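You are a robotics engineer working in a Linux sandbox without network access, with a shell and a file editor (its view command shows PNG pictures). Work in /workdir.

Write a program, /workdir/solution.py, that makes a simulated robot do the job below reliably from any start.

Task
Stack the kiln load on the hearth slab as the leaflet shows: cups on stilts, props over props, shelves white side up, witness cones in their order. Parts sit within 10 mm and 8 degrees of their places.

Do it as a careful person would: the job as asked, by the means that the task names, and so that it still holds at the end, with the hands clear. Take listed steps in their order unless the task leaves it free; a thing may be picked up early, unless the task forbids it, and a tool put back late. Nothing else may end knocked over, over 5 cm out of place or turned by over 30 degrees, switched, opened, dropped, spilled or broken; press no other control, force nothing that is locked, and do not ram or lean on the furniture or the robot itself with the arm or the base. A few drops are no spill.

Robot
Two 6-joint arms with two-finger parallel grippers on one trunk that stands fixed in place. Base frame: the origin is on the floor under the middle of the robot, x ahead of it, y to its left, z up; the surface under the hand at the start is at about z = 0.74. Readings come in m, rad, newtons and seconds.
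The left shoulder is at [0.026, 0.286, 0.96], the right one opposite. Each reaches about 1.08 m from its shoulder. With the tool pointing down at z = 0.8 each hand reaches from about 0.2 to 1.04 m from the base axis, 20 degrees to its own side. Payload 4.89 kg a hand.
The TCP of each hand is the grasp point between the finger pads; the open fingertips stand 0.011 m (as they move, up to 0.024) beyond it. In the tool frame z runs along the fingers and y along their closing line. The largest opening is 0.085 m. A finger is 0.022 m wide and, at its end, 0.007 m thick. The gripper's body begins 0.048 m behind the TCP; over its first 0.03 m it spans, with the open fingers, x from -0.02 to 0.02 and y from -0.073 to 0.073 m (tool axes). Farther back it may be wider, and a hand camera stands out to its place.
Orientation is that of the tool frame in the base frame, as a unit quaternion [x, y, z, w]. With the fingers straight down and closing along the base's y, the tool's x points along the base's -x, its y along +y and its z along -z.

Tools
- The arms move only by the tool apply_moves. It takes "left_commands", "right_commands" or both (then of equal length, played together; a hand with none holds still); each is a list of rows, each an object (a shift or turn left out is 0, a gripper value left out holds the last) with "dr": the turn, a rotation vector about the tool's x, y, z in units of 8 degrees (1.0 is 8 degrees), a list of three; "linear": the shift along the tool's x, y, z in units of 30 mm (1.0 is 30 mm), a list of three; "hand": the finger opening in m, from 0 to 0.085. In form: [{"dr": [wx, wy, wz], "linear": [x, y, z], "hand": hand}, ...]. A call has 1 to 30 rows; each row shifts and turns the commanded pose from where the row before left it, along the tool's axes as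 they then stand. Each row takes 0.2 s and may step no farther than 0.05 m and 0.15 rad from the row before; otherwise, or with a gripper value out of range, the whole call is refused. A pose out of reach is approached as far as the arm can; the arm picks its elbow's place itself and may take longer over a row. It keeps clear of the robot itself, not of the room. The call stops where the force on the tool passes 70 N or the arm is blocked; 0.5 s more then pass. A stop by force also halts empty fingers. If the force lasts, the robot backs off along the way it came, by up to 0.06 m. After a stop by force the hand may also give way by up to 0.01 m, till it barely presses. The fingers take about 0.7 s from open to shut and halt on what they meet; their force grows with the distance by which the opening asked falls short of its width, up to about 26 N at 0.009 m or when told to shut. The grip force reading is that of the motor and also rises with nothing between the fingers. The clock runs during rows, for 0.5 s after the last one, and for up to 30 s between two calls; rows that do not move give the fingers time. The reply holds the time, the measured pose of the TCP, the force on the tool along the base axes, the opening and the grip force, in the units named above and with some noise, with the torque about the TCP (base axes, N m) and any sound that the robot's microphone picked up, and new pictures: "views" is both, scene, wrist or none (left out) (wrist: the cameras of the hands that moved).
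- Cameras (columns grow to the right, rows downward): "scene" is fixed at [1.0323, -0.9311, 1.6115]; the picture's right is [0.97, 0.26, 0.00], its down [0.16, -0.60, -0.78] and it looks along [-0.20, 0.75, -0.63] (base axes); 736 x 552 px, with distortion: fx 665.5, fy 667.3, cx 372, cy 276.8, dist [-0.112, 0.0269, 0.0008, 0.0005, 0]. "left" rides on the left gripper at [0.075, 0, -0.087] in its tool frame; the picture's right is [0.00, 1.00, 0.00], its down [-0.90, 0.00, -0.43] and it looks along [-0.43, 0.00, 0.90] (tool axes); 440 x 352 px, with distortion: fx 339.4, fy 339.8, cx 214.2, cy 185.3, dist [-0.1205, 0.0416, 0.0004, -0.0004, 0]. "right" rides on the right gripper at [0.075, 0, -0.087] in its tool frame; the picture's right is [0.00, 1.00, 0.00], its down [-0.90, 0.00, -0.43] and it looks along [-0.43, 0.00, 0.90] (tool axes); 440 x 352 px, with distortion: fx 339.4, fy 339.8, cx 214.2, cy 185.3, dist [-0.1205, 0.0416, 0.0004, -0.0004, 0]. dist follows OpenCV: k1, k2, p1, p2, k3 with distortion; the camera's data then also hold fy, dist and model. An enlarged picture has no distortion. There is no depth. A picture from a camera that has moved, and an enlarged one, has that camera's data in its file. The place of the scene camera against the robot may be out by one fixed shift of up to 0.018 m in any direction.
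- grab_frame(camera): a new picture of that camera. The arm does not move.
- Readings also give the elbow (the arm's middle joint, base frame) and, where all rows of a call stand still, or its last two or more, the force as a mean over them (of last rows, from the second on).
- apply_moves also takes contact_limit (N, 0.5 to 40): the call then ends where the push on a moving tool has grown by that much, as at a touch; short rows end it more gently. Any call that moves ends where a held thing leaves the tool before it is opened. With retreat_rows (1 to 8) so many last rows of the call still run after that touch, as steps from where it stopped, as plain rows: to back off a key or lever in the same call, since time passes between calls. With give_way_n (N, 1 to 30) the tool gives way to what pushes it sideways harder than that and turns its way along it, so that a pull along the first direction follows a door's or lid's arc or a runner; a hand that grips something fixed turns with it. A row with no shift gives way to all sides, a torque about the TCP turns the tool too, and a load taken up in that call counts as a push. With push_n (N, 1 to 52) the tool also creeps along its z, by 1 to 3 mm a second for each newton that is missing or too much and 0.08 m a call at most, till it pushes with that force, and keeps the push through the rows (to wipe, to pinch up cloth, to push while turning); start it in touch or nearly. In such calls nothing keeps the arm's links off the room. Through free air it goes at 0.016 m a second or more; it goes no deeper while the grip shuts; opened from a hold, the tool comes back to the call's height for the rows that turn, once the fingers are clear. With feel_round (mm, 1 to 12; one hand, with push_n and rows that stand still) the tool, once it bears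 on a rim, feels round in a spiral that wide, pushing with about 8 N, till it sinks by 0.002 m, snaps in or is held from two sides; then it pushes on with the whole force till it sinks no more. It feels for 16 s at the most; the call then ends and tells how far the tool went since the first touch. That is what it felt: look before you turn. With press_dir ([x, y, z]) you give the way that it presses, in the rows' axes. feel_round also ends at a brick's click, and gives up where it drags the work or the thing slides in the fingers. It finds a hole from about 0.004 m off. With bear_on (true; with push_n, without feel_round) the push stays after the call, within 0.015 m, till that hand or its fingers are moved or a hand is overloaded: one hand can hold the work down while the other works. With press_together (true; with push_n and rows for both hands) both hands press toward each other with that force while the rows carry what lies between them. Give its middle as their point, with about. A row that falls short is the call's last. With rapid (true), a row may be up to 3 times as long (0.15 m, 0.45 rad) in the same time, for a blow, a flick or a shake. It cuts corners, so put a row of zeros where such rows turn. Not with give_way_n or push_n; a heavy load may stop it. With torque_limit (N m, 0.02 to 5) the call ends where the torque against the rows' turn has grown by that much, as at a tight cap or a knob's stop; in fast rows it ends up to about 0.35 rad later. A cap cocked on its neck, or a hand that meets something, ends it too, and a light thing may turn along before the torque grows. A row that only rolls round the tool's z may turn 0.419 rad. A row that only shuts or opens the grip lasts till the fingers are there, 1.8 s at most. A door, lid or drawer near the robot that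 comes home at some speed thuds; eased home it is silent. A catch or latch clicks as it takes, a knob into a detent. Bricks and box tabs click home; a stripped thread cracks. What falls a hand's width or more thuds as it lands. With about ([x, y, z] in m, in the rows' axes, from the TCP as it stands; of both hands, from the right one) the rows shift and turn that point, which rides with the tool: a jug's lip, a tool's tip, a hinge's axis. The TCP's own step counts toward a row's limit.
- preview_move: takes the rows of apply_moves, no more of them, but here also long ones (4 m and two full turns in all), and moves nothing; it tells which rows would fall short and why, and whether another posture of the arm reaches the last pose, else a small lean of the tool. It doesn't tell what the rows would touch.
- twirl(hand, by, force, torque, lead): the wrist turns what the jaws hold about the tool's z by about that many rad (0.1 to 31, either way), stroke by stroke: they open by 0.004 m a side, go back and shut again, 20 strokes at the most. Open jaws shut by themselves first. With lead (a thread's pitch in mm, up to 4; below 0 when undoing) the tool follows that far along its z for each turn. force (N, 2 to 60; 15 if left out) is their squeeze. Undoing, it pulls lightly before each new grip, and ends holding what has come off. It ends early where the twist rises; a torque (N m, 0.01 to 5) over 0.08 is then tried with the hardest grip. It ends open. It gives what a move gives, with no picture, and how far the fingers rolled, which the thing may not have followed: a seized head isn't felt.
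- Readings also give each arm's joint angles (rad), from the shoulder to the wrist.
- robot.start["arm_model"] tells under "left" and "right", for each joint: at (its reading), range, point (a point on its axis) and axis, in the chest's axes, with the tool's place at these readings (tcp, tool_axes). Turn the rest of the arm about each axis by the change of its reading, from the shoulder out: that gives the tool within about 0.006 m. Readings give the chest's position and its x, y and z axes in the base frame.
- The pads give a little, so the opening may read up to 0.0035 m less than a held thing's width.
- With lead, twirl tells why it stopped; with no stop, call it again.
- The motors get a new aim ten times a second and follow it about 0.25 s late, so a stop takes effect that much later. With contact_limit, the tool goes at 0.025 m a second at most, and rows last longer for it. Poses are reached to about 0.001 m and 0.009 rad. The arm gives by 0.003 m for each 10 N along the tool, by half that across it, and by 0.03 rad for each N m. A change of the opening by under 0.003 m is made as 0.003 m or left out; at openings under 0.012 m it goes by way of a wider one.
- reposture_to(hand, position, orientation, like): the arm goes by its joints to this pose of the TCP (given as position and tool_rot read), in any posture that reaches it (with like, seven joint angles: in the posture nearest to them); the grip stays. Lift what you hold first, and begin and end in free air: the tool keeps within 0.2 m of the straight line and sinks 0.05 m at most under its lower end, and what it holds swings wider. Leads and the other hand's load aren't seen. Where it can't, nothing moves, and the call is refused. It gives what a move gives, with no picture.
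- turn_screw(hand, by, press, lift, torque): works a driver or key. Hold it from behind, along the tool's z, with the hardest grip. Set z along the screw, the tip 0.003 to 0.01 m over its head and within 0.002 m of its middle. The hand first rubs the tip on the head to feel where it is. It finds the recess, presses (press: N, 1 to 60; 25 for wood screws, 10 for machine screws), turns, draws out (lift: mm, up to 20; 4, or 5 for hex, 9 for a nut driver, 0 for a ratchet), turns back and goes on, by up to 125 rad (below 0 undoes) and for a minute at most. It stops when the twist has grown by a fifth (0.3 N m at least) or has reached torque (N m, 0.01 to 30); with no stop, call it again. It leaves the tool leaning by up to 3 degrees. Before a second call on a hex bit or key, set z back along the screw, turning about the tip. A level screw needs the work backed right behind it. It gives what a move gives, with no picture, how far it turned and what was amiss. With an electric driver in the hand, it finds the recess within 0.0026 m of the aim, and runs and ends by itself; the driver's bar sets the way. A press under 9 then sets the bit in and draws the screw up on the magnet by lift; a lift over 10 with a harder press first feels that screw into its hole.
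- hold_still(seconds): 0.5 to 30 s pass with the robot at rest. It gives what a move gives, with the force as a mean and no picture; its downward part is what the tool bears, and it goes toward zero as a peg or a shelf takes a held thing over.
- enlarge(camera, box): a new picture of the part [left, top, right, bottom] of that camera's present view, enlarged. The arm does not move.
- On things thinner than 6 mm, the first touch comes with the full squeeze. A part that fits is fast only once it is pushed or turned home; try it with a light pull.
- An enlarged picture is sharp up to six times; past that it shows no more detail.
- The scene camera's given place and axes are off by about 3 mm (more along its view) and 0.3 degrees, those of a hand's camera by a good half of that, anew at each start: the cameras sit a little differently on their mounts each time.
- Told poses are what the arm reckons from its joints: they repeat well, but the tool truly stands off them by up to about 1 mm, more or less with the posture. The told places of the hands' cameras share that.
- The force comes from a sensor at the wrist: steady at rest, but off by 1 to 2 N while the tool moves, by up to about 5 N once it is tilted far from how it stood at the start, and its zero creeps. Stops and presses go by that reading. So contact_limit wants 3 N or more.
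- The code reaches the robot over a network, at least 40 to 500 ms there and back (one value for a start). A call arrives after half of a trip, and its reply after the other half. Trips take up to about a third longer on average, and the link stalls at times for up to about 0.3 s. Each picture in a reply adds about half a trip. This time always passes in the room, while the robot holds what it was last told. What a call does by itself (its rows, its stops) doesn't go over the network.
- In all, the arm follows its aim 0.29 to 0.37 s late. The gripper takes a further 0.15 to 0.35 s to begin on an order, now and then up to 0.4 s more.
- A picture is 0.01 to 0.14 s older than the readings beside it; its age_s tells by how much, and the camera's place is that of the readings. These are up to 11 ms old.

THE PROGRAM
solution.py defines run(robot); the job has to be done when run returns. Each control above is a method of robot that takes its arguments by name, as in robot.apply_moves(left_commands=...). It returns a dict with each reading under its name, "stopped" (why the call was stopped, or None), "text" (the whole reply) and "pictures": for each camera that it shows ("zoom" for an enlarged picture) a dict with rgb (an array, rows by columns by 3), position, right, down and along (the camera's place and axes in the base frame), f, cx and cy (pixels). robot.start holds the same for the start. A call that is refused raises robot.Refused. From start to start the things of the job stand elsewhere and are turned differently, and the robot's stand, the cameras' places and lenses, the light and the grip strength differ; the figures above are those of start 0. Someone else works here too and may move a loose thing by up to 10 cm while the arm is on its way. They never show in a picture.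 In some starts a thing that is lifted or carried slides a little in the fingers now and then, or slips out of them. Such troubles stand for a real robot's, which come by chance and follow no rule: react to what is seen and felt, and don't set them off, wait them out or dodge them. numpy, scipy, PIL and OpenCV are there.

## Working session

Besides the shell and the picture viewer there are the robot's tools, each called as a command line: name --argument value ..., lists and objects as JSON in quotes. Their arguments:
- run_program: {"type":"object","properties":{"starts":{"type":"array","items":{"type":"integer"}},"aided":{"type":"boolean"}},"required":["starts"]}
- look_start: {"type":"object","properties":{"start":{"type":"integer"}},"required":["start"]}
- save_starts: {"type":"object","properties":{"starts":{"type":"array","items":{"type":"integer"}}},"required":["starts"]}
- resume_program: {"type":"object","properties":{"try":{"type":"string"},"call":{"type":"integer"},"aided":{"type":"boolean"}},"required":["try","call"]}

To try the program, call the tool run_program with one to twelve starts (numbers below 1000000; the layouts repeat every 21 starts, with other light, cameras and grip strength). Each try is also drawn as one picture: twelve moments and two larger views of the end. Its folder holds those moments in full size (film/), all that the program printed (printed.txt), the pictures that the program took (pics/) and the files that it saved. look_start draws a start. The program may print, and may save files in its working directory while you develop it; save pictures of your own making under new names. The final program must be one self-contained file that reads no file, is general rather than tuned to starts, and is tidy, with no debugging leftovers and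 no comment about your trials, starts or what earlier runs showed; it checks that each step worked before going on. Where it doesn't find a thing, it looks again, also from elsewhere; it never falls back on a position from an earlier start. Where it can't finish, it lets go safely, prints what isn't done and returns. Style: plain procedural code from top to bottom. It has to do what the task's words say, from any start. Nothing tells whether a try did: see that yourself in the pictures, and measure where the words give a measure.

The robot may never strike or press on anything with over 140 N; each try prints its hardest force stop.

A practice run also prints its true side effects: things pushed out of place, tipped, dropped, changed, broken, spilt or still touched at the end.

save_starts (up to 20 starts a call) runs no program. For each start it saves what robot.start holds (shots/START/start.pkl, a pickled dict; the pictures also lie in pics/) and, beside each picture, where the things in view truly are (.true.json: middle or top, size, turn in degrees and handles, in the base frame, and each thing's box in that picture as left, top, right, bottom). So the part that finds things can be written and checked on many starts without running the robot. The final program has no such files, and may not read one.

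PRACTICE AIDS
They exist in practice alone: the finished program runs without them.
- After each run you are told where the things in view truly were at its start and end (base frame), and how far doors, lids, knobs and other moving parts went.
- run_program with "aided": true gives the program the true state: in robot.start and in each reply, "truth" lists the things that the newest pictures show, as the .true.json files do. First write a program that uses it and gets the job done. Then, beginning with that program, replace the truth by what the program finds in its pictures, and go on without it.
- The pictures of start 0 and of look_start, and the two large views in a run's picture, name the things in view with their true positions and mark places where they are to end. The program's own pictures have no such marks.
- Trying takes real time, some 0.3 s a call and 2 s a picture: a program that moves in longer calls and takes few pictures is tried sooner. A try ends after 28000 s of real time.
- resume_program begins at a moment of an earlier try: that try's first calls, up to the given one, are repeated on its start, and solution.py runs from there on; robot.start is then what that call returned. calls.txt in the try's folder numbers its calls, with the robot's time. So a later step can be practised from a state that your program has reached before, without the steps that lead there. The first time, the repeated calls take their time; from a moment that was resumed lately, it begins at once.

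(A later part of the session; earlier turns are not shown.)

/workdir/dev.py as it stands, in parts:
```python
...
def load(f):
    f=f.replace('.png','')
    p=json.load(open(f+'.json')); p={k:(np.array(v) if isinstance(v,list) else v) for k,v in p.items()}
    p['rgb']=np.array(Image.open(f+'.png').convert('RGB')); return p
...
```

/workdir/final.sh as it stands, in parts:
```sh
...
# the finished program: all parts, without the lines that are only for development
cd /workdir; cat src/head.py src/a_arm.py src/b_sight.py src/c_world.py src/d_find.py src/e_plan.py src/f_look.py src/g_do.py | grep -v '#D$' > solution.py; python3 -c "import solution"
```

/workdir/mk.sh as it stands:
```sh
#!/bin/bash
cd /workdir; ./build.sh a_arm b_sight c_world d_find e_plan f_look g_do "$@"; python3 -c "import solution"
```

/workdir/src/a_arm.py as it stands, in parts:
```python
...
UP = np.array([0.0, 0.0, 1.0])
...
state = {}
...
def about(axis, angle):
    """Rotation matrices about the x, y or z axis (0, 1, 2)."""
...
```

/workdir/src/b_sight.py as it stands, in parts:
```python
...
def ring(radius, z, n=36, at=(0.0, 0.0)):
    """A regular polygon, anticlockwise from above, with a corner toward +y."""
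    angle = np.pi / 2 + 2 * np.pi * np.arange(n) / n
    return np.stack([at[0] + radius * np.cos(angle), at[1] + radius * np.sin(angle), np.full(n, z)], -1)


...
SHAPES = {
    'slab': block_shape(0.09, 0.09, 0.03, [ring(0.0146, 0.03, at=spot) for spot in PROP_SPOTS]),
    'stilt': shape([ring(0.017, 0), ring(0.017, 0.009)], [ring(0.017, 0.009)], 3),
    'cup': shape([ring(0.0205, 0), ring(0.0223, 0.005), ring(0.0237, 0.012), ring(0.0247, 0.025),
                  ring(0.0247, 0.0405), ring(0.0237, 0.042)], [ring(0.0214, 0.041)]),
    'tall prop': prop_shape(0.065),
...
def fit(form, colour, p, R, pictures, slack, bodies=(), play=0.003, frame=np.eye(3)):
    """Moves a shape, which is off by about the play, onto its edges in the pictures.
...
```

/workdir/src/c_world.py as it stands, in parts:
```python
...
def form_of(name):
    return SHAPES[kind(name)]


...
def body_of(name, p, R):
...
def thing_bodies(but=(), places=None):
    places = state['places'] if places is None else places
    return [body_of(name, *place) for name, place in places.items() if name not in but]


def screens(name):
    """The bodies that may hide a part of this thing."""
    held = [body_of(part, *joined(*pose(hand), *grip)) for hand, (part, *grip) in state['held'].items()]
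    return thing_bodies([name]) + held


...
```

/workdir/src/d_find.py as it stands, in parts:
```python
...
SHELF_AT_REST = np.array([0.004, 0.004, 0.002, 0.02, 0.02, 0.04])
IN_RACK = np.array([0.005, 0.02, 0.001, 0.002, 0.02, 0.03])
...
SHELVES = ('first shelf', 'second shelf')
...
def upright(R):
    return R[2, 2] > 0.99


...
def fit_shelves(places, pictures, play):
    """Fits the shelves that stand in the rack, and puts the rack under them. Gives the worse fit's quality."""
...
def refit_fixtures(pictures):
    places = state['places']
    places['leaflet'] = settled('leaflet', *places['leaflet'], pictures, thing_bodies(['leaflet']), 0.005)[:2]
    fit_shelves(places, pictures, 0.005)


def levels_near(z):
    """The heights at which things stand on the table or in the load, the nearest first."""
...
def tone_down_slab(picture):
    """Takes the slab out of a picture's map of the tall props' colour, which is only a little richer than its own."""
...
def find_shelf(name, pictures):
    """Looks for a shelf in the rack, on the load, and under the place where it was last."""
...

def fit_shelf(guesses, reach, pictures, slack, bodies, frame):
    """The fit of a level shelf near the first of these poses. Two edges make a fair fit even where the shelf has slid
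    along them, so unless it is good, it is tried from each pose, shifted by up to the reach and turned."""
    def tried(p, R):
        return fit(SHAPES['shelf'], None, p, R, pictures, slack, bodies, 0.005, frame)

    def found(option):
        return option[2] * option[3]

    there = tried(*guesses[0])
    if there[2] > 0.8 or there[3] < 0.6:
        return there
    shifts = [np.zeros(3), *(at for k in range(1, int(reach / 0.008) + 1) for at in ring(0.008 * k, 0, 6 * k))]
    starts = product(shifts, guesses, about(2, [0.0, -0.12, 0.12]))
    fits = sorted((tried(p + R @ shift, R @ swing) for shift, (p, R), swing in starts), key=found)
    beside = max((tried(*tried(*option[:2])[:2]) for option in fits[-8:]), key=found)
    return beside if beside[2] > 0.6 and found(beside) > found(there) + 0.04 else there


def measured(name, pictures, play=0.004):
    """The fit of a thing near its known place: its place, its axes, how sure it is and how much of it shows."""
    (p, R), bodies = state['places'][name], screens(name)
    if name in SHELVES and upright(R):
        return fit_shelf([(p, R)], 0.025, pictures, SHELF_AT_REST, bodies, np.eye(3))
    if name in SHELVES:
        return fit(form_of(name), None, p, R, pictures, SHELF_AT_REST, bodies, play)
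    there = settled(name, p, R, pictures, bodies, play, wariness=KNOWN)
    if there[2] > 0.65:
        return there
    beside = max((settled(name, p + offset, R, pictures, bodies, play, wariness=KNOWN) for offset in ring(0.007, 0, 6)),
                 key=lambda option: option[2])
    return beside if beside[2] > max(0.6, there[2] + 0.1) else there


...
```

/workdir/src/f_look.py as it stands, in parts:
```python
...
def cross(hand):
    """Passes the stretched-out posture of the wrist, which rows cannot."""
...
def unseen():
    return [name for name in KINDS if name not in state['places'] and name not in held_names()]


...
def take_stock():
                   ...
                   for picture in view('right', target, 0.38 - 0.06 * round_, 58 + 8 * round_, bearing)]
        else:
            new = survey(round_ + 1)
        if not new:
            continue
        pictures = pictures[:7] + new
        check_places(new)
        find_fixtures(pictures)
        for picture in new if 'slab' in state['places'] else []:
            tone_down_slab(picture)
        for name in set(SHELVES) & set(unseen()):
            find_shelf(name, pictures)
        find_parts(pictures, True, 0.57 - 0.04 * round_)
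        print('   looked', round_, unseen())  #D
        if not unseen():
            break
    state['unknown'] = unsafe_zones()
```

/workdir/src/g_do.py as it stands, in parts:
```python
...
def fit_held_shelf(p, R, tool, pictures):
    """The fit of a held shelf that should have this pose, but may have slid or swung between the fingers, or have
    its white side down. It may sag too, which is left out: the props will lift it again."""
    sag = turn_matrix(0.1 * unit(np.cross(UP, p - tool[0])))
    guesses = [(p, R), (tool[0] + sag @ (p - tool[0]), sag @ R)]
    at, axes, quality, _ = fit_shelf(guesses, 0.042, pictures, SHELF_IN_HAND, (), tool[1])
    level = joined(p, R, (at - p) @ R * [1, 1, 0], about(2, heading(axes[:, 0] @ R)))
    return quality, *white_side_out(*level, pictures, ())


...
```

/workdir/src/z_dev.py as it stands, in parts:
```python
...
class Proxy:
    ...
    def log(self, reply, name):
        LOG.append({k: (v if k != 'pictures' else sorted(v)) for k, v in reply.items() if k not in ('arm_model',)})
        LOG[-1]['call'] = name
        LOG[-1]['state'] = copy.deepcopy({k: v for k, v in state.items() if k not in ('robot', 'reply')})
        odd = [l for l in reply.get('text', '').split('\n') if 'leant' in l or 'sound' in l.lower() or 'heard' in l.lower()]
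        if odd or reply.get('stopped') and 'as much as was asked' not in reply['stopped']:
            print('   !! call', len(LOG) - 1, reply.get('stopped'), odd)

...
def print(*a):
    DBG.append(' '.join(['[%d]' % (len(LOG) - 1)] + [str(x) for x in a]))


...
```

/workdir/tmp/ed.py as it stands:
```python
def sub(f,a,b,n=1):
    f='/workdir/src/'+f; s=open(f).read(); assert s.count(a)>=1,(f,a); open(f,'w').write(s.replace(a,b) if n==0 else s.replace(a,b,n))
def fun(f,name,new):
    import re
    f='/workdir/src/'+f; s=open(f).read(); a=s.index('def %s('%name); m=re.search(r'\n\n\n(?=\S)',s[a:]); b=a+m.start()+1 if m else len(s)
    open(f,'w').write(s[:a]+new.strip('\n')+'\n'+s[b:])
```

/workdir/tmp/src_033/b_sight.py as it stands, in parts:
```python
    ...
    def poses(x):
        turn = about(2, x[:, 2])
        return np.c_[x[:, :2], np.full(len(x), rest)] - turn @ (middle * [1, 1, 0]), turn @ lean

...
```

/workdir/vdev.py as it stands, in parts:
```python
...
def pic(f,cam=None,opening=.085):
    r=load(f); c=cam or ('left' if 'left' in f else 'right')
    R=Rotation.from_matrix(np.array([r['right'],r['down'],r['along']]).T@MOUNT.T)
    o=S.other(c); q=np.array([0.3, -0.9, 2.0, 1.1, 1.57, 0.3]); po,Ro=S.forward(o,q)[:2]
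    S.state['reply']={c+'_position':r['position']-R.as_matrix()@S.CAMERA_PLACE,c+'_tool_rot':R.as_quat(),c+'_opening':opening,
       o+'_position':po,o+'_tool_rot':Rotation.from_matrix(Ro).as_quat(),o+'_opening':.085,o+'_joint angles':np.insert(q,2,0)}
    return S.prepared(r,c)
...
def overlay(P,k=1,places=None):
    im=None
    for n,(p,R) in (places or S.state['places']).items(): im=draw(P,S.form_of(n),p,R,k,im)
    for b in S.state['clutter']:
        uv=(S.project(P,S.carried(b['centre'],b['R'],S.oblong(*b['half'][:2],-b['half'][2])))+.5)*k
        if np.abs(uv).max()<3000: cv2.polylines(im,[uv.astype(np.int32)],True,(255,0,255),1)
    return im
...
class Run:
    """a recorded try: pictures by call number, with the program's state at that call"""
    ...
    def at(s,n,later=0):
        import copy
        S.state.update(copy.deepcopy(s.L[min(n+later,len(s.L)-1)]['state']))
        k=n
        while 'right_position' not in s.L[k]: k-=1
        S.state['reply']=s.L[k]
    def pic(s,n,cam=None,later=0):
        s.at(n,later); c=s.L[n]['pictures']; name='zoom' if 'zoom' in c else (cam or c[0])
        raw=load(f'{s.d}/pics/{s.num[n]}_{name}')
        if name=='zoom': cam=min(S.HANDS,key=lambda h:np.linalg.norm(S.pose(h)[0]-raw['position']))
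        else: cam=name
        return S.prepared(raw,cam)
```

```bash
cd /workdir; cat src/b_sight.py | sed -n 1,420p
```

```text
# ---------------------------------------------------------------- shapes

def ring(radius, z, n=36, at=(0.0, 0.0)):
    """A regular polygon, anticlockwise from above, with a corner toward +y."""
    angle = np.pi / 2 + 2 * np.pi * np.arange(n) / n
    return np.stack([at[0] + radius * np.cos(angle), at[1] + radius * np.sin(angle), np.full(n, z)], -1)


def oblong(x, y, z):
    return np.array([[x, y, z], [-x, y, z], [-x, -y, z], [x, -y, z]])


def shape(levels, marks=(), folds=0):
    """A convex body on z = 0, the outlines on its faces, and how many turns of it look alike (0: all)."""
    corners = np.concatenate(levels)
    height, radius = corners[:, 2].max(), np.hypot(corners[:, 0], corners[:, 1]).max()
    return {'corners': corners, 'marks': list(marks), 'folds': folds,
            'rough': np.concatenate([level[::max(1, len(level) // 12)] for level in (levels[0], levels[-1])]),
            'height': height, 'radius': radius, 'size': max(radius, height / 2)}


def block_shape(x, y, height, marks=(), folds=1):
    low, high = oblong(x, y, 0), oblong(x, y, height)
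    faces = [high, low[::-1]] + [np.array([low[i - 1], low[i], high[i], high[i - 1]]) for i in range(4)]
    return shape([low, high], faces + list(marks), folds)


def prop_shape(height):
    return shape([ring(0.0122, 0), ring(0.013, 0.001), ring(0.013, height - 0.001), ring(0.0122, height)],
                 [ring(0.0126, height), ring(0.006, height), ring(0.0126, 0)[::-1], ring(0.006, 0)[::-1]])


PROP_SPOTS = [(0.0, 0.0605), (-0.06, -0.06), (0.06, -0.06)]
STILT_SPOTS = [(-0.0435, 0.0075), (0.0435, 0.0075)]
SOCKETS = [(-0.027, 0.0), (0.0, 0.0), (0.027, 0.0)]
CONE_FOOT, CONE_TOP, SOCKET, SOCKET_DEPTH = 0.00924, 0.0048, 0.0103, 0.0095
PINS = ring(0.0136, 0.011, 3)
SHAPES = {
    'slab': block_shape(0.09, 0.09, 0.03, [ring(0.0146, 0.03, at=spot) for spot in PROP_SPOTS]),
    'stilt': shape([ring(0.017, 0), ring(0.017, 0.009)], [ring(0.017, 0.009)], 3),
    'cup': shape([ring(0.0205, 0), ring(0.0223, 0.005), ring(0.0237, 0.012), ring(0.0247, 0.025),
                  ring(0.0247, 0.0405), ring(0.0237, 0.042)], [ring(0.0214, 0.041)]),
    'tall prop': prop_shape(0.065),
    'short prop': prop_shape(0.05),
    'shelf': block_shape(0.08, 0.08, 0.009, folds=4),
    'holder': block_shape(0.043, 0.0135, 0.0125, [ring(SOCKET, 0.0125, 3, spot) for spot in SOCKETS]),
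    'cone': shape([ring(CONE_FOOT, 0, 3), ring(CONE_FOOT, 0.0095, 3), ring(CONE_TOP, 0.0398, 3)],
                  [ring(CONE_TOP, 0.0398, 3)], 3),
    'dish': shape([ring(0.0226, 0), ring(0.0268, 0.006), ring(0.0285, 0.013), ring(0.0292, 0.0198),
                   ring(0.0282, 0.0213)], [ring(0.0258, 0.0203)]),
    'rack': block_shape(0.056, 0.0625, 0.044, folds=2),
    'leaflet': block_shape(0.21, 0.15, 0.002),
}
RACK_SLOTS = [np.array([x, 0.0, 0.086]) for x in (-0.024, 0.024)]
SHAPES['rack']['pieces'] = [(block_shape(0.0045, 0.08, 0.001), 'sand', slot + 0.079 * UP) for slot in RACK_SLOTS]

# Hue (degrees), saturation and brightness, each from and to, once the table is made a plain grey of 1,
# and the usual hue and saturation.
COLOURS = {
    'terracotta': (8, 29, 0.25, 9, 0, 9, 23, 0.53), 'tan': (29, 44, 0.3, 9, 0, 9, 35, 0.42),
    'yellow': (42, 68, 0.3, 9, 0, 9, 49, 0.58), 'green': (80, 170, 0.14, 9, 0, 9, 130, 0.22),
    'blue': (195, 232, 0.25, 9, 0, 9, 216, 0.38), 'purple': (240, 295, 0.17, 9, 0, 9, 261, 0.44),
    'pink': (315, 367, 0.17, 9, 0, 9, 346, 0.38), 'cream': (22, 58, 0.11, 0.44, 1.1, 9, 37, 0.26),
    'sand': (22, 58, 0.2, 0.6, 1.15, 9, 37, 0.35), 'white': (0, 360, -9, 0.16, 1.2, 9, 0, 0),
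    'paper': (0, 360, -9, 0.25, 1.2, 9, 0, 0), 'black': (0, 360, -9, 9, -9, 0.5, 0, 0),
    'grey': (0, 360, -9, 0.38, 0.4, 1.45, 0, 0),
}


# ---------------------------------------------------------------- pictures

def project(picture, points):
    local = (points - picture['eye']) @ picture['axes']
    return picture['f'] * local[..., :2] / np.maximum(local[..., 2:], 0.005) + picture['centre']


def on_level(picture, pixels, z):
    """Where the rays through these pixels meet the height z."""
    flat = (np.asarray(pixels, float) - picture['centre']) / picture['f']
    rays = np.concatenate([flat, np.ones_like(flat[..., :1])], -1) @ picture['axes'].T
    return picture['eye'] + rays * ((z - picture['eye'][2]) / np.minimum(rays[..., 2], -1e-3))[..., None]


def sampled(image, pixels):
    count = pixels.size // 2
    flat = np.zeros((count // 256 + 1, 256, 2), np.float32)
    flat.reshape(-1, 2)[:count] = np.clip(pixels, -9999, 9999).reshape(-1, 2)
    values = cv2.remap(image, flat, None, cv2.INTER_LINEAR, borderMode=cv2.BORDER_CONSTANT)
    return values.reshape(-1, *image.shape[2:])[:count].reshape(pixels.shape[:-1] + image.shape[2:])


def paint(mask, picture, points, value, grow=0):
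    """Fills the outline of a convex body."""
    hull = cv2.convexHull(np.round(np.clip(project(picture, points), -9999, 9999) * 8).astype(np.int32))
    cv2.fillConvexPoly(mask, hull, value, shift=3)
    if grow >= 1:
        cv2.polylines(mask, [hull], True, value, min(200, 2 * int(grow)), shift=3)


def paint_balls(mask, picture, centres, radii, value):
    depths = (centres - picture['eye']) @ picture['axes'][:, 2]
    for pixel, radius, depth in zip(project(picture, centres), radii, depths):
        if depth > radius + 0.005 and np.abs(pixel).max() < 9999:
            cv2.circle(mask, (int(pixel[0]), int(pixel[1])), int(picture['f'] * radius / depth) + 1, value, -1)


def finger_ends(width):
    """The corners of the two fingers' ends (tool frame)."""
    tip = fingertip(width)
    side = [(0.0, tip), (0.0075, tip), (0.0135, tip - 0.008), (0.0135, tip - 0.04), (0.0, tip - 0.04)]
    return [np.array([[x, s * (width / 2 + y), z] for x in (-0.011, 0.011) for y, z in side]) for s in (-1, 1)]


def hide_robot(picture):
    for hand in HANDS:
        p, R = pose(hand)
        balls = gripper_balls(opening(hand))[42:]
        if hand == picture['camera']:
            balls = balls[balls[:, 2] > -0.066]
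        else:
            paint_balls(picture['free'], picture, *forward(hand, joints(hand))[2:], 0)
        paint_balls(picture['free'], picture, carried(p, R, balls[:, :3]), balls[:, 3] + 0.002, 0)
        for corners in finger_ends(opening(hand)):
            points = carried(p, R, corners)
            depth = ((points - picture['eye']) @ picture['axes'][:, 2]).min()
            if depth > 0.02:
                paint(picture['free'], picture, points, 0, 0.002 * picture['f'] / depth)


def table_colour(picture):
    """The colour of the bare table in a picture, or None where too little of it shows."""
    pixels = np.stack(np.mgrid[:picture['free'].shape[1]:4, :picture['free'].shape[0]:4], -1)
    points = on_level(picture, pixels, TABLE)
    rgb = sampled(picture['rgb'], pixels)
    bare = (sampled(picture['free'], pixels) > 0) & on_table(points) & (rgb.min(-1) > 0.6 * rgb.max(-1))
    rgb = rgb[bare & ~hidden(picture['eye'], points + 0.001 * UP, thing_bodies())]
    if len(rgb) < 300:
        return None
    grey = rgb.mean(1)
    return np.median(rgb[np.abs(grey / np.percentile(grey, 40) - 1) < 0.15], axis=0)


def remount(picture):
    """Corrects the told place of a picture's camera by what is known of its mount."""
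    tool, mount = picture['tool'][1], state['mount'][picture['camera']]
    picture['eye'] = picture['told'][0] + tool @ mount[:3]
    picture['axes'] = turn_matrix(tool @ mount[3:]) @ picture['told'][1]


def prepared(raw, camera):
    """A picture without distortion, with the mask of what the robot itself leaves free."""
    rgb = raw['rgb'].astype(np.float32)
    inside = np.ones(rgb.shape[:2], np.uint8)
    centre = np.array([raw['cx'], raw['cy']], float)
    whole = raw.get('dist') is not None and np.any(raw['dist'])
    if whole:
        lens = np.array([[raw['f'], 0, raw['cx']], [0, raw.get('fy', raw['f']), raw['cy']], [0, 0, 1]])
        centre += BORDER
        plain = np.array([[raw['f'], 0, centre[0]], [0, raw['f'], centre[1]], [0, 0, 1]])
        size = (rgb.shape[1] + 2 * BORDER, rgb.shape[0] + 2 * BORDER)
        maps = cv2.initUndistortRectifyMap(lens, np.array(raw['dist']), None, plain, size, cv2.CV_32FC1)
        rgb = np.clip(cv2.remap(rgb, *maps, cv2.INTER_CUBIC, borderMode=cv2.BORDER_REPLICATE), 0, 255)
        inside = cv2.remap(inside, *maps, cv2.INTER_NEAREST)
    picture = {'camera': camera, 'rgb': rgb, 'f': float(raw['f']), 'centre': centre, 'tool': pose(camera),
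               'told': (np.array(raw['position']), np.array([raw['right'], raw['down'], raw['along']]).T),
               'inside': inside, 'free': inside.copy(), 'maps': {}}
    remount(picture)
    hide_robot(picture)
    grey = table_colour(picture) if whole else None
    if grey is not None:
        state['grey'][camera] = grey
    if whole:
        state['lens'][camera] = {key: picture[key] for key in ('eye', 'axes', 'f', 'centre', 'tool')}
    smooth = cv2.GaussianBlur(rgb, (0, 0), 0.6)
    picture['plain'], picture['burnt'] = smooth / np.float32(state['grey'][camera]), smooth > 247
    log = np.log(rgb + 25)
    light = log.mean(-1, keepdims=True)
    picture['tones'] = cv2.GaussianBlur(np.concatenate([light, 1.5 * (log - light)], -1), (0, 0), 0.7)
    return picture


def shades(picture, colour):
    """Each pixel's hue, saturation and brightness. Burnt-out channels are guessed as if it had that colour."""
    plain = picture['plain'].copy()
    some = picture['burnt'].any(-1)
    seen, burnt = plain[some], picture['burnt'][some]
    usual = cv2.cvtColor(np.float32([[[*COLOURS[colour][6:], 1]]]), cv2.COLOR_HSV2RGB)[0]
    count = burnt.sum(1, keepdims=True)
    light = (seen * ~burnt).sum(1, keepdims=True) / ((usual * ~burnt).sum(1, keepdims=True) + 1e-9)
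    guess = np.maximum(seen * (0.85 + 0.15 * count), np.where(light < 2.2, light * usual, 0))
    plain[some] = np.where(count == 3, 2.0, np.where(burnt, guess, seen))
    return np.moveaxis(cv2.cvtColor(plain, cv2.COLOR_RGB2HSV), -1, 0)


def colour_map(picture, colour):
    """How well each pixel has the colour, from 0 to 1."""
    if colour == 'print' and colour not in picture['maps']:
        def closed(image, size):
            return cv2.morphologyEx(image, cv2.MORPH_CLOSE, np.ones((size, size), np.uint8))
        paper = colour_map(picture, 'paper')
        light = picture['tones'][..., 0]
        ink = np.clip((closed(light, 7) - light) / 0.06 - 0.5, 0, 1) * closed(paper, 15)
        ink = closed(np.clip(8 * cv2.blur(ink, (9, 9)) - 0.6, 0, 1), 41)
        ink = np.maximum(ink, cv2.dilate(ink, np.ones((13, 13), np.uint8)) * paper)
        picture['maps'][colour] = cv2.blur(ink, (9, 9))
    if colour not in picture['maps']:
        def band(x, low, high, soft):
            return np.clip(np.minimum(x - low, high - x) / soft + 0.5, 0, 1)
        first, last, dull, rich, dark, bright = COLOURS[colour][:6]
        hue, saturation, value = shades(picture, colour)
        found = band(saturation, dull, rich, 0.08) * band(value, dark, bright, 0.2)
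        if last - first < 360:
            found *= band(wrap(hue - (first + last) / 2, 360), (first - last) / 2, (last - first) / 2, 4)
        picture['maps'][colour] = found.astype(np.float32)
    return picture['maps'][colour]


def hidden(eye, points, bodies):
    """Which points have one of the bodies, taken as a box, between them and the eye."""
    covered = np.zeros(points.shape[:-1], bool)
    for body in bodies:
        start, rays = (eye - body['centre']) @ body['R'], (points - eye) @ body['R'] + 1e-9
        half = body['half'] * ([0.9, 0.9, 1] if body['round'] else 1)
        a, b = (-half - start) / rays, (half - start) / rays
        enter, leave = np.minimum(a, b).max(-1), np.maximum(a, b).min(-1)
        covered |= (enter < leave) & (enter < 0.99) & (leave > 0)
    return covered


# ---------------------------------------------------------------- finding shapes by their colour

COMPASS = ring(1, 0, 16)[:, :2]


def likeness(form, colour, p, R, picture, bodies, blur):
    """For poses of a shape: how much more of the colour lies within its outline than round it, and how much shows."""
    corners = carried(p, R, form['rough'])
    pixels = project(picture, corners)
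    middle = pixels.mean(-2, keepdims=True)
    rim = np.take_along_axis(pixels, (pixels @ COMPASS.T).argmax(-2)[..., None], -2)
    sides, n = np.roll(rim, -1, -2) - rim, 3 if form['radius'] < 0.1 else 7
    spokes = np.concatenate([rim + share * sides for share in (np.arange(n) + 0.5) / n], -2) - middle
    lengths = np.tile(np.linalg.norm(sides, axis=-1), n) + 1e-3
    normals = np.concatenate([sides] * n, -2)[..., ::-1] * [1, -1] / lengths[..., None]
    inner = middle + spokes * (1 - blur) - 0.7 * normals
    outer = middle + spokes * (1 + blur) + 2 * normals
    weights = lengths / lengths.sum(-1, keepdims=True) * sampled(picture['free'], inner)
    image = colour_map(picture, colour)
    around = np.where(sampled(picture['free'], outer) > 0, sampled(image, outer), 0.25)
    found = 0.65 * sampled(image, inner) + 0.35 * sampled(image, middle + spokes * 0.5) - 0.8 * around
    shown = weights.sum(-1)
    probes = (corners[..., ::max(1, corners.shape[-2] // 8), :] * 2 + corners.mean(-2, keepdims=True)) / 3
    return (found * weights).sum(-1) / (shown + 1e-6), shown * (1 - hidden(picture['eye'], probes, bodies).mean(-1))


def support(form, colour, p, R, pictures, bodies, blur=0.1, doubt=0.3):
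    """The likeness over all the pictures, with that of any pieces that go with the shape. Doubt lowers it for
    poses that no picture shows well."""
    total, weight = 0.0, doubt
    for picture in pictures:
        found, shown = likeness(form, colour, p, R, picture, bodies, blur)
        total, weight = total + found * shown ** 3, weight + shown ** 3
    pieces = [support(piece, tint, p + R @ at, R, pictures, bodies, 6 * blur - 0.1)
              for piece, tint, at in form.get('pieces', ())]
    return np.mean([total / weight] + pieces, axis=0)


def likeliest(form, colour, middles, R, freedom, pictures, bodies, most):
    """Improves guesses at a shape's middle and axes by trial, as far as they are free to shift and turn."""
    middle, size, tries = form['rough'].mean(0), form['size'], 16 * np.count_nonzero(freedom)
    for reach in (0.3, 0.25, 0.2, 0.15, 0.1, 0.07, 0.05, 0.03, 0.02, 0.0):
        scores = support(form, colour, middles - R @ middle, R, pictures, bodies, min(0.2, 0.03 + reach))
        best = []
        while len(best) < most + 40 * reach and scores.max() > -9:
            k = scores.argmax()
            best.append((middles[k], R[k], scores[k]))
            scores[np.linalg.norm(middles - middles[k], axis=1) < 0.4 * size + 0.007] = -9
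        count = len(best) * tries
        jolts = chance.normal(0, reach, (count, 6)) * freedom * chance.uniform(0, 1.3, (count, 6))
        jolts[::tries] = 0
        middles = np.repeat([guess[0] for guess in best], tries, axis=0) + size * jolts[:, :3]
        R = turn_matrix(jolts[:, 3:]) @ np.repeat([guess[1] for guess in best], tries, axis=0)
    return [(at - axes @ middle, axes) for at, axes, score in best if score > 0.1]


def coloured(picture, colour):
    return np.argwhere(colour_map(picture, colour) * picture['free'] > 0.6)[:, ::-1]


def search(form, colour, pictures, bodies, most=6, lean=np.eye(3), turns=(-np.pi, np.pi)):
    """The likeliest poses of a shape that rests on the table, leaning like that."""
    heights = (form['rough'] @ lean.T)[:, 2]
    level = TABLE + heights.mean() - heights.min()
    spots = np.concatenate([on_level(picture, coloured(picture, colour), level)[:, :2] for picture in pictures])
    spots = np.unique(np.round(spots[on_table(spots)] / 0.005), axis=0) * 0.005
    if len(spots) == 0:
        return []
    count = min(6000, 6 * len(spots))
    middles = np.c_[chance.permutation(spots)[np.arange(count) % len(spots)], np.full(count, level)]
    R = about(2, chance.uniform(*turns, count)) @ lean
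    return likeliest(form, colour, middles, R, [0.8, 0.8, 0, 0, 0, np.ptp(turns) / 3], pictures, bodies, most)


def search_anyhow(form, colour, pictures, bodies, most=5):
    """The likeliest poses of a shape that may lie anyhow, on the table or on other things."""
    spots = np.concatenate([on_level(picture, pixels, TABLE + height) for picture in pictures
                            for pixels in [chance.permutation(coloured(picture, colour))[:6000]]
                            for height in np.arange(0.004, 0.2, 0.007)])
    spots = np.unique(np.round(spots[on_table(spots)] / 0.005), axis=0) * 0.005
    for body in bodies:
        spots = spots[distance(body, spots) > 0.002]
    if len(spots) == 0:
        return []
    total, views = 0.0, 0.6
    for picture in pictures:
        pixels, image = project(picture, spots), colour_map(picture, colour)
        reach = 1.3 * form['size'] * picture['f'] / np.linalg.norm(spots - picture['eye'], axis=1)
        around = sampled(image, pixels[:, None] + reach[:, None, None] * COMPASS[::2]).mean(1)
        shown = sampled(picture['free'], pixels) * ~hidden(picture['eye'], spots, bodies)
        total, views = total + shown * (sampled(image, pixels) - 0.6 * around), views + shown
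    middles = np.repeat(spots[np.argsort(-total / views)[:600]], 16, axis=0)
    R = Rotation.from_quat(chance.normal(size=(len(middles), 4))).as_matrix()
    R[::8] = about(2, chance.uniform(-np.pi, np.pi, len(R) // 8))
    return likeliest(form, colour, middles, R, [0.6, 0.6, 0.6, 1.5, 1.5, 1.5], pictures, bodies, most)


# ---------------------------------------------------------------- fitting shapes to edges

def edge_points(form, p, R, picture):
    """Points (the body's frame) on the edges that show, their normals in the picture, and which are outline."""
    corners = form['corners']
    pixels = project(picture, carried(p, R, corners))
    loops = [corners[cv2.convexHull(pixels.astype(np.float32), returnPoints=False)[:, 0]]]
    eye = (picture['eye'] - p) @ R
    loops += [loop for loop in form['marks']
              if unit(eye - loop[0]) @ unit(np.cross(loop[1] - loop[0], loop[2] - loop[1])) > 0.2]
    spacing = max(2.5, min(np.ptp(pixels, axis=0).max(), 440) / 40)
    points, normals, outer = [], [], []
    for k, loop in enumerate(loops):
        loop = np.concatenate([loop, loop[:1]])
        path = project(picture, carried(p, R, loop))
        steps = np.diff(path, axis=0)
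        lengths = np.maximum(np.linalg.norm(steps, axis=1), 1e-6)
        covered = np.r_[0, np.cumsum(lengths)]
        n = int(np.clip(covered[-1] / spacing, 6, 600))
        along = (np.arange(n) + 0.5) * covered[-1] / n
        i = np.searchsorted(covered, along) - 1
        depths = np.maximum((carried(p, R, loop) - picture['eye']) @ picture['axes'][:, 2], 0.005)
        share = (along - covered[i]) / lengths[i]
        share = share * depths[i] / (share * depths[i] + (1 - share) * depths[i + 1])
        points.append(loop[i] + share[:, None] * (loop[i + 1] - loop[i]))
        turning = np.sign(np.sum(path[:-1, 0] * path[1:, 1] - path[1:, 0] * path[:-1, 1]))
        normals.append(turning * steps[i, ::-1] * [1, -1] / lengths[i, None])
        outer.append(np.full(n, k == 0))
    return np.concatenate(points), np.concatenate(normals), np.concatenate(outer)


def edge_offsets(picture, pixels, normals, spread, outer, colour):
    """How far along each normal the nearest clear edge lies, how clear it is (0 to 1), and which points show."""
    reach = int(2.5 * spread) + 2
    offsets = np.arange(-reach, reach + 1.0)
    lines = pixels[:, None] + offsets[:, None] * normals[:, None]
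    tangents = normals[:, None, ::-1] * [1, -1]
    tones = sum(sampled(picture['tones'], lines + k * tangents) for k in (-1, 0, 1)) / 3
    free = sampled(picture['free'], lines)
    slope = np.linalg.norm(tones[:, 2:] - tones[:, :-2], axis=-1) / 2
    peak = (slope[:, 1:-1] >= slope[:, :-2]) & (slope[:, 1:-1] >= slope[:, 2:]) & (free[:, :-4] * free[:, 4:] > 0)
    clear = slope[:, 1:-1] ** 2 / (slope[:, 1:-1] ** 2 + 0.04 ** 2) * peak
    liked = clear * np.exp(-0.5 * (offsets[2:-2] / spread) ** 2)
    if colour in COLOURS:
        has = sampled(colour_map(picture, colour), lines)
        liked *= np.where(outer[:, None], 0.15 + np.clip(has[:, :-4] - has[:, 4:], 0, 1), 1)
    i, j = np.arange(len(pixels)), liked.argmax(1)
    before, here, after = slope[i, j], slope[i, j + 1], slope[i, j + 2]
    found = offsets[j + 2] + np.clip(0.5 * (after - before) / (2 * here - before - after + 1e-9), -0.5, 0.5)
    return found, clear[i, j], free[:, reach - 2:reach + 3].min(1) > 0


def edge_errors(form, colour, p, R, picture, bodies, play):
    """For a shape that is off by about the play: points on its edges, how a shift of each changes its error
    in the picture, these errors, their weights, how well each point lies on an edge, and which points show."""
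    points, normals, outer = edge_points(form, p, R, picture)
    points = carried(p, R, points)
    pixels = project(picture, points)
    depth = np.maximum((points - picture['eye']) @ picture['axes'][:, 2], 0.005)
    spread = np.clip(play * picture['f'] / np.median(depth), 1.2, 40)
    found, clear, shown = edge_offsets(picture, pixels, normals, spread, outer, colour)
    shown &= ~hidden(picture['eye'], points, bodies)
    lean = -np.sum(normals * (pixels - picture['centre']), axis=1)
    push = np.c_[picture['f'] * normals, lean] @ picture['axes'].T / depth[:, None]
    weight = clear * shown / (1 + (found / spread) ** 2) ** 2 / spread ** 2 * min(1, 60 / (shown.sum() + 1))
    near = max(1.5, 0.0003 * picture['f'] / np.median(depth))
    return points, push, found, weight, clear * shown * np.exp(-0.5 * (found / near) ** 2), shown


NARROWING = np.array([1, 1, 0.7, 0.5, 0.35, 0.25, 0.15, 0.1, 0.05, 0.05])


def fit(form, colour, p, R, pictures, slack, bodies=(), play=0.003, frame=np.eye(3)):
    """Moves a shape, which is off by about the play, onto its edges in the pictures.

    slack: how far it may shift along, and turn about, the axes of the frame. Also gives the share of
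    its visible edges that were found, and the largest share of its edges that a picture shows.
    """
    p0, R0 = p, R
    stiffness = 1 / np.maximum(slack, 1e-6) ** 2
    for blur in play * NARROWING:
        H = np.diag(stiffness)
        g = -stiffness * np.r_[(p - p0) @ frame, turn_vector(R @ R0.T) @ frame]
        good, seen, visible = 0.0, 0, 0.0
        for picture in pictures:
            points, push, found, weight, hits, shown = edge_errors(form, colour, p, R, picture, bodies, blur)
            J = np.c_[push @ frame, np.cross(points - p, push) @ frame]
            H, g = H + J.T @ (J * weight[:, None]), g + J.T @ (found * weight)
            good, seen, visible = good + hits.sum(), seen + shown.sum(), max(visible, shown.mean())
        step = np.linalg.solve(H, g)
        p, R = p + frame @ step[:3], turn_matrix(frame @ step[3:]) @ R
    return p, R, good / max(seen, 1), visible
```

```bash
cd /workdir; python3 - <<'E'
from vdev import *
np.set_printoptions(precision=3,suppress=True,linewidth=200)
r=Run('056_start283')
N=[n for n in range(1,12) if r.L[n].get('pictures')]
P=[r.pic(n,'right',later=30-n) for n in N]
r.at(30)
pl={k:v for k,v in S.state['places'].items() if k in('rack','slab','leaflet','first shelf','second shelf')}
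ims=[overlay(p,1,pl) for p in P[:4]]
Image.fromarray(np.vstack([np.hstack(ims[:2]),np.hstack(ims[2:4])])).save('tmp/m.png')
R=pl['rack'][1]
for d in np.arange(-0.05,0.051,0.01):
    t=dict(pl)
    for k in S.SHELVES: t[k]=(pl[k][0]+d*R[:,1],pl[k][1])
    q=S.fit_shelves(t,P,0.014); q=S.fit_shelves(t,P,0.005)
    qs=[S.fit(S.SHAPES['shelf'],None,*t[k],P,S.IN_RACK,S.thing_bodies([k],t),0.005,R)[2:] for k in S.SHELVES]
    print('%.3f'%d,'%.2f'%q,np.array(qs).ravel(),[S.body_of(k,*t[k])['centre'] for k in S.SHELVES])
E
```

```text
-0.050 0.47 [0.509 0.764 0.474 0.681] [array([ 0.896, -0.089,  0.827]), array([ 0.908, -0.147,  0.826])]
-0.040 0.48 [0.536 0.778 0.478 0.707] [array([ 0.903, -0.087,  0.827]), array([ 0.912, -0.145,  0.826])]
-0.030 0.48 [0.5   0.782 0.481 0.778] [array([ 0.905, -0.086,  0.826]), array([ 0.921, -0.137,  0.826])]
-0.020 0.51 [0.57  0.815 0.501 0.834] [array([ 0.923, -0.071,  0.827]), array([ 0.939, -0.125,  0.826])]
-0.010 0.50 [0.825 0.943 0.497 0.832] [array([ 0.937, -0.064,  0.826]), array([ 0.94 , -0.125,  0.826])]
0.000 0.53 [0.829 1.    0.532 0.858] [array([ 0.942, -0.061,  0.826]), array([ 0.944, -0.122,  0.826])]
0.010 0.53 [0.833 1.    0.531 0.853] [array([ 0.942, -0.061,  0.826]), array([ 0.948, -0.117,  0.826])]
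0.020 0.84 [0.839 1.    0.86  0.876] [array([ 0.942, -0.061,  0.826]), array([ 0.97 , -0.1  ,  0.826])]
0.030 0.84 [0.839 1.    0.86  0.876] [array([ 0.942, -0.061,  0.826]), array([ 0.97 , -0.1  ,  0.826])]
0.040 0.54 [0.542 1.    0.843 0.887] [array([ 0.969, -0.041,  0.826]), array([ 0.97 , -0.1  ,  0.826])]
0.050 0.54 [0.546 1.    0.843 0.887] [array([ 0.969, -0.041,  0.826]), array([ 0.97 , -0.1  ,  0.826])]
```

```bash
cd /workdir; cat tmp/ed.py; cat > tmp/rackerr.py <<'E'
import sys,glob,pickle,numpy as np
np.set_printoptions(precision=1,suppress=True,linewidth=200)
rows=[]
for d in sorted(glob.glob('/workdir/runs/0[345]*_start*')):
    try: L=pickle.load(open(d+'/log.pkl','rb'))
    except Exception: continue
    if L[0]['t']>1: continue
    T=[np.array(t['centre']) for t in L[0].get('truth') or [] if 'shelf' in t['name']]
    if len(T)<2: continue
    n=next((n for n,r in enumerate(L) if r.get('state',{}).get('clutter') or 'dish' in r.get('state',{}).get('places',{})),None)
    if n is None: continue
    P=L[n]['state']['places']
    e=[min(np.linalg.norm(P[k][0]+P[k][1][:,2]*0.0045-t) for t in T)*1000 for k in('first shelf','second shelf')]
    rows.append((max(e),d[-12:],np.array(e)))
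rows.sort(key=lambda r:-r[0]); print(len(rows))
for r in rows[:12]: print(r[1:])
E
python3 -c "exec(open('tmp/rackerr.py').read())"
```

```text
def sub(f,a,b,n=1):
    f='/workdir/src/'+f; s=open(f).read(); assert s.count(a)>=1,(f,a); open(f,'w').write(s.replace(a,b) if n==0 else s.replace(a,b,n))
def fun(f,name,new):
    import re
    f='/workdir/src/'+f; s=open(f).read(); a=s.index('def %s('%name); m=re.search(r'\n\n\n(?=\S)',s[a:]); b=a+m.start()+1 if m else len(s)
    open(f,'w').write(s[:a]+new.strip('\n')+'\n'+s[b:])
117
('056_start283', array([12.9, 34.3]))
('/038_start84', array([3.1, 3.9]))
('/033_start70', array([2.2, 3.7]))
('053_start264', array([3.4, 2.7]))
('/031_start47', array([2.8, 3.4]))
('044_start150', array([2.1, 3.3]))
('054_start270', array([3.3, 2.6]))
('053_start260', array([2.3, 3.1]))
('054_start281', array([2., 3.]))
('044_start154', array([1.7, 3. ]))
('053_start261', array([2. , 2.9]))
('049_start243', array([2.8, 2.3]))
```

```bash
cd /workdir; python3 - <<'E'
exec(open('tmp/ed.py').read())
fun('d_find.py','fit_shelf','''
def fit_shelf(starts, pictures, slack, bodies, frame):
    """The fit of a shelf near the first of these poses. Two edges make a fair fit even where the shelf is off along
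    them, so unless that fit is good, it is tried from all of the poses."""
    def tried(p, R):
        return fit(SHAPES['shelf'], None, p, R, pictures, slack, bodies, 0.005, frame)

    def found(option):
        return option[2] * option[3]

    there = tried(*starts[0])
    if there[2] > 0.8 or there[3] < 0.6:
        return there
    fits = sorted((tried(*start) for start in starts), key=found)
    beside = max((tried(*tried(*option[:2])[:2]) for option in fits[-8:]), key=found)
    return beside if beside[2] > 0.6 and found(beside) > found(there) + 0.04 else there


def slid_about(guesses, reach):
    """These poses of a level shelf, and each of them shifted by up to the reach and turned."""
    shifts = [np.zeros(3), *(at for k in range(1, int(reach / 0.008) + 1) for at in ring(0.008 * k, 0, 6 * k))]
    swings = about(2, [0.0, -0.12, 0.12])
    return [(p + R @ shift, R @ swing) for shift, (p, R), swing in product(shifts, guesses, swings)]


def slid_along(p, R):
    """This pose of a shelf that stands on its edge, and others along that edge."""
    return [(p + 0.008 * k * np.cross(UP, R[:, 2]), R) for k in sorted(range(-6, 7), key=abs)]
''')
sub('d_find.py','''    if name in SHELVES and upright(R):
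        return fit_shelf([(p, R)], 0.025, pictures, SHELF_AT_REST, bodies, np.eye(3))
    if name in SHELVES:
        return fit(form_of(name), None, p, R, pictures, SHELF_AT_REST, bodies, play)
''','''    if name in SHELVES:
        starts = slid_about([(p, R)], 0.025) if upright(R) else slid_along(p, R)
        return fit_shelf(starts, pictures, SHELF_AT_REST, bodies, np.eye(3))
''')
sub('d_find.py','''    fit_shelves(places, pictures, 0.005)


def levels''','''    for name in 2 * SHELVES:
        places[name] = fit_shelf(slid_along(*places[name]), pictures, IN_RACK, screens(name), places['rack'][1])[:2]
    fit_shelves(places, pictures, 0.005)


def levels''')
sub('g_do.py','fit_shelf(guesses, 0.042, pictures,','fit_shelf(slid_about(guesses, 0.042), pictures,')
sub('f_look.py','''        for picture in new if 'slab' in state['places'] else []:
            tone_down_slab(picture)
        for name in set(SHELVES) & set(unseen()):
            find_shelf(name, pictures)
''','''        if 'slab' in state['places']:
            for picture in new:
                tone_down_slab(picture)
            for name in set(SHELVES) & set(unseen()):
                find_shelf(name, pictures)
''')
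E
grep -n "measured(" src/*.py; ./mk.sh z_dev; cat > tmp/rk.py <<'E'
from vdev import *
import time
np.set_printoptions(precision=1,suppress=True,linewidth=200)
for run in ['056_start283','056_start280','056_start281','056_start282','056_start284','056_start285','056_start286','056_start287','054_start270']:
    try: r=Run(run)
    except Exception: continue
    T=[np.array(t['centre']) for t in r.L[0].get('truth') or [] if 'shelf' in t['name']]
    def err(p,R): return min(np.linalg.norm(p+R[:,2]*0.0045-t) for t in T)*1000
    m=next(n for n,x in enumerate(r.L) if 'dish' in x['state'].get('places',{}))
    N=[n for n in range(1,12) if r.L[n].get('pictures')]
    P=[r.pic(n,'right',later=m-n) for n in N]
    r.at(m); S.state['places']={k:v for k,v in S.state['places'].items() if k in('rack','slab','leaflet','first shelf','second shelf')}
    e0=[err(*S.state['places'][k]) for k in S.SHELVES]; t=time.time()
    S.refit_fixtures(P)
    print(run,np.array(e0),np.array([err(*S.state['places'][k]) for k in S.SHELVES]),'%.1f s'%(time.time()-t))
    # close looks and stock-taking with the shelf in the rack
    for n,x in enumerate(r.L):
        st=x['state']; pl=st.get('places',{})
        if n>m and x.get('pictures') and 'right_position' in x:
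            for k in S.SHELVES:
                if k in pl and not S.upright(pl[k][1]) and not st['held']:
                    cam=x['pictures'][0]
                    if cam not in S.HANDS: continue
                    if np.linalg.norm(np.array(x[cam+'_position'])-pl[k][0])<0.24 and abs(x[cam+'_opening']-0.023)<0.002:
                        p=r.pic(n,cam); a=S.measured(k,[p]); print('    ',n,k,'%.1f -> %.1f'%(err(*pl[k]),err(*a[:2])),'%.2f %.2f'%a[2:])
E
python3 -c "exec(open('tmp/rk.py').read())"
```

```text
src/d_find.py:245:def measured(name, pictures, play=0.004):
src/d_find.py:275:        p, R, quality, visible = measured(name, pictures)
src/g_do.py:14:    p, R, quality, _ = measured(name, [picture_of(hand)])
src/g_do.py:103:    at, _, quality, _ = measured(name, [picture_of(hand)])
056_start283 [12.9 34.3] [0.5 0.2] 10.9 s
     107 first shelf 12.9 -> 13.6 0.80 0.89
     107 second shelf 34.3 -> 33.8 0.63 0.56
     108 first shelf 13.5 -> 2.7 0.86 0.91
     108 second shelf 34.3 -> 33.6 0.62 0.53
     235 second shelf 34.3 -> 2.8 0.91 0.93
     236 second shelf 34.1 -> 1.8 0.89 0.93
056_start282 [1.  1.3] [1.2 1.6] 1.4 s
     110 first shelf 1.0 -> 2.1 0.94 1.00
     110 second shelf 1.3 -> 1.9 0.88 0.58
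     111 first shelf 2.1 -> 3.1 0.94 0.86
     111 second shelf 1.3 -> 1.6 0.87 0.57
     238 second shelf 1.3 -> 1.7 0.94 1.00
     239 second shelf 1.7 -> 2.5 0.93 0.87
056_start284 [1.5 1.7] [1.8 2.2] 1.2 s
     119 first shelf 1.5 -> 1.5 0.96 1.00
     119 second shelf 1.7 -> 1.1 0.81 0.57
     120 first shelf 1.5 -> 3.3 0.96 0.87
     120 second shelf 1.7 -> 1.3 0.81 0.54
     257 second shelf 1.7 -> 1.3 0.95 1.00
     258 second shelf 1.3 -> 1.9 0.89 0.87
056_start285 [1.1 1.4] [1.  1.4] 1.3 s
     110 first shelf 1.1 -> 1.4 0.89 1.00
     110 second shelf 1.4 -> 1.0 0.91 0.58
     111 first shelf 1.4 -> 3.3 0.91 0.85
     111 second shelf 1.4 -> 1.0 0.91 0.54
     254 second shelf 1.4 -> 14.2 0.77 0.67
     255 second shelf 0.7 -> 11.9 0.77 0.65
056_start286 [1.4 1.9] [1.4 2. ] 1.5 s
     108 first shelf 1.4 -> 2.1 0.88 1.00
     108 second shelf 1.9 -> 2.3 0.83 0.59
     109 first shelf 2.1 -> 3.5 0.93 0.86
     109 second shelf 1.9 -> 1.9 0.84 0.57
     235 second shelf 1.9 -> 8.0 0.93 0.40
     236 second shelf 8.0 -> 7.0 0.95 0.40
056_start287 [2.2 2.4] [2.  2.3] 1.2 s
     122 first shelf 2.2 -> 3.0 0.96 0.96
     122 second shelf 2.4 -> 1.5 0.90 0.60
     123 first shelf 3.0 -> 3.6 0.95 0.86
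     123 second shelf 2.4 -> 1.7 0.91 0.57
     257 second shelf 2.4 -> 1.5 0.94 1.00
     258 second shelf 1.5 -> 1.5 0.91 0.85
054_start270 [3.3 2.6] [3.  2.3] 1.4 s
     109 first shelf 3.3 -> 4.4 0.95 0.94
     109 second shelf 2.6 -> 2.3 0.87 0.58
     110 first shelf 4.4 -> 4.3 0.96 0.82
     110 second shelf 2.6 -> 2.1 0.89 0.55
     238 second shelf 2.6 -> 1.6 0.94 0.70
     239 second shelf 1.6 -> 0.8 0.92 0.67
```

```bash
cd /workdir; python3 - <<'E'
exec(open('tmp/ed.py').read())
sub('d_find.py','return beside if beside[2] > 0.6 and found(beside) > found(there) + 0.04 else there','return beside if beside[2] > max(0.6, there[2] + 0.06) and found(beside) > found(there) + 0.04 else there')
E
./mk.sh z_dev; cat > tmp/rk2.py <<'E'
from vdev import *
import time
np.set_printoptions(precision=1,suppress=True,linewidth=200)
cnt=0
for d in sorted(glob.glob('runs/05[346]_start*')):
    run=d[5:]
    try: r=Run(run)
    except Exception: continue
    T=[np.array(t['centre']) for t in r.L[0].get('truth') or [] if 'shelf' in t['name']]
    if len(T)<2 or r.L[0]['t']>1: continue
    def err(p,R): return min(np.linalg.norm(p+R[:,2]*0.0045-t) for t in T)*1000
    for n,x in enumerate(r.L):
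        st=x['state']; pl=st.get('places',{})
        if n>30 and x.get('pictures') and 'right_position' in x and not st['held']:
            for k in S.SHELVES:
                if k in pl and not S.upright(pl[k][1]):
                    cam=x['pictures'][0]
                    if cam not in S.HANDS: continue
                    if np.linalg.norm(np.array(x[cam+'_position'])-pl[k][0])<0.24 and abs(x[cam+'_opening']-0.023)<0.002:
                        p=r.pic(n,cam); a=S.measured(k,[p]); b=S.fit(S.SHAPES['shelf'],None,*pl[k],[p],S.SHELF_AT_REST,S.screens(k),0.005); cnt+=1
                        if err(*a[:2])>5 or err(*b[:2])>5: print('    ',run,n,k,'%.1f -> %.1f (single %.1f)'%(err(*pl[k]),err(*a[:2]),err(*b[:2])),'%.2f %.2f'%a[2:],'%.2f %.2f'%b[2:])
                        break
print(cnt)
E
python3 -c "exec(open('tmp/rk2.py').read())"
```

```text
     053_start258 256 second shelf 2.6 -> 12.6 (single 1.2) 0.87 0.67 0.78 0.63
     053_start258 257 second shelf 1.2 -> 12.8 (single 2.4) 0.87 0.66 0.77 0.63
     053_start263 247 second shelf 1.5 -> 10.2 (single 1.2) 0.89 0.66 0.76 0.62
     053_start265 243 second shelf 1.8 -> 11.1 (single 11.1) 0.94 0.41 0.94 0.41
     053_start265 244 second shelf 11.1 -> 8.6 (single 8.6) 0.95 0.38 0.95 0.38
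     053_start266 255 second shelf 0.5 -> 11.8 (single 0.7) 0.84 0.69 0.74 0.64
     053_start266 256 second shelf 0.7 -> 9.9 (single 1.0) 0.88 0.67 0.76 0.63
     053_start269 239 second shelf 0.9 -> 10.7 (single 0.8) 0.87 0.79 0.78 0.74
     054_start273 235 second shelf 1.7 -> 11.9 (single 0.7) 0.89 0.65 0.78 0.61
     054_start276 246 second shelf 2.5 -> 11.0 (single 2.0) 0.87 0.79 0.78 0.74
     054_start277 133 first shelf 0.9 -> 5.6 (single 5.6) 0.86 0.40 0.86 0.40
     054_start277 286 second shelf 1.0 -> 11.9 (single 3.0) 0.87 0.67 0.78 0.63
     054_start278 154 first shelf 3.1 -> 5.3 (single 5.3) 0.95 0.82 0.95 0.82
     054_start278 282 second shelf 1.2 -> 12.5 (single 0.4) 0.90 0.67 0.79 0.63
     056_start266 276 second shelf 0.4 -> 12.4 (single 1.2) 0.86 0.69 0.76 0.64
     056_start266 277 second shelf 1.2 -> 10.5 (single 1.9) 0.88 0.67 0.75 0.63
     056_start283 107 first shelf 12.9 -> 13.6 (single 13.6) 0.80 0.89 0.80 0.89
     056_start283 108 first shelf 13.5 -> 2.7 (single 13.8) 0.86 0.91 0.78 0.89
     056_start283 235 second shelf 34.3 -> 2.8 (single 34.1) 0.91 0.93 0.73 0.89
     056_start283 236 second shelf 34.1 -> 1.8 (single 33.4) 0.89 0.93 0.61 0.89
     056_start285 254 second shelf 1.4 -> 14.2 (single 0.6) 0.77 0.67 0.69 0.63
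     056_start285 255 second shelf 0.7 -> 11.9 (single 0.7) 0.77 0.65 0.64 0.61
     056_start286 235 second shelf 1.9 -> 8.0 (single 8.0) 0.93 0.40 0.93 0.40
     056_start286 236 second shelf 8.0 -> 7.0 (single 7.0) 0.95 0.40 0.95 0.40
     056_start289 238 second shelf 0.7 -> 10.4 (single 1.1) 0.89 0.67 0.79 0.63
     056_start289 239 second shelf 1.1 -> 8.2 (single 1.2) 0.89 0.64 0.77 0.61
145
```

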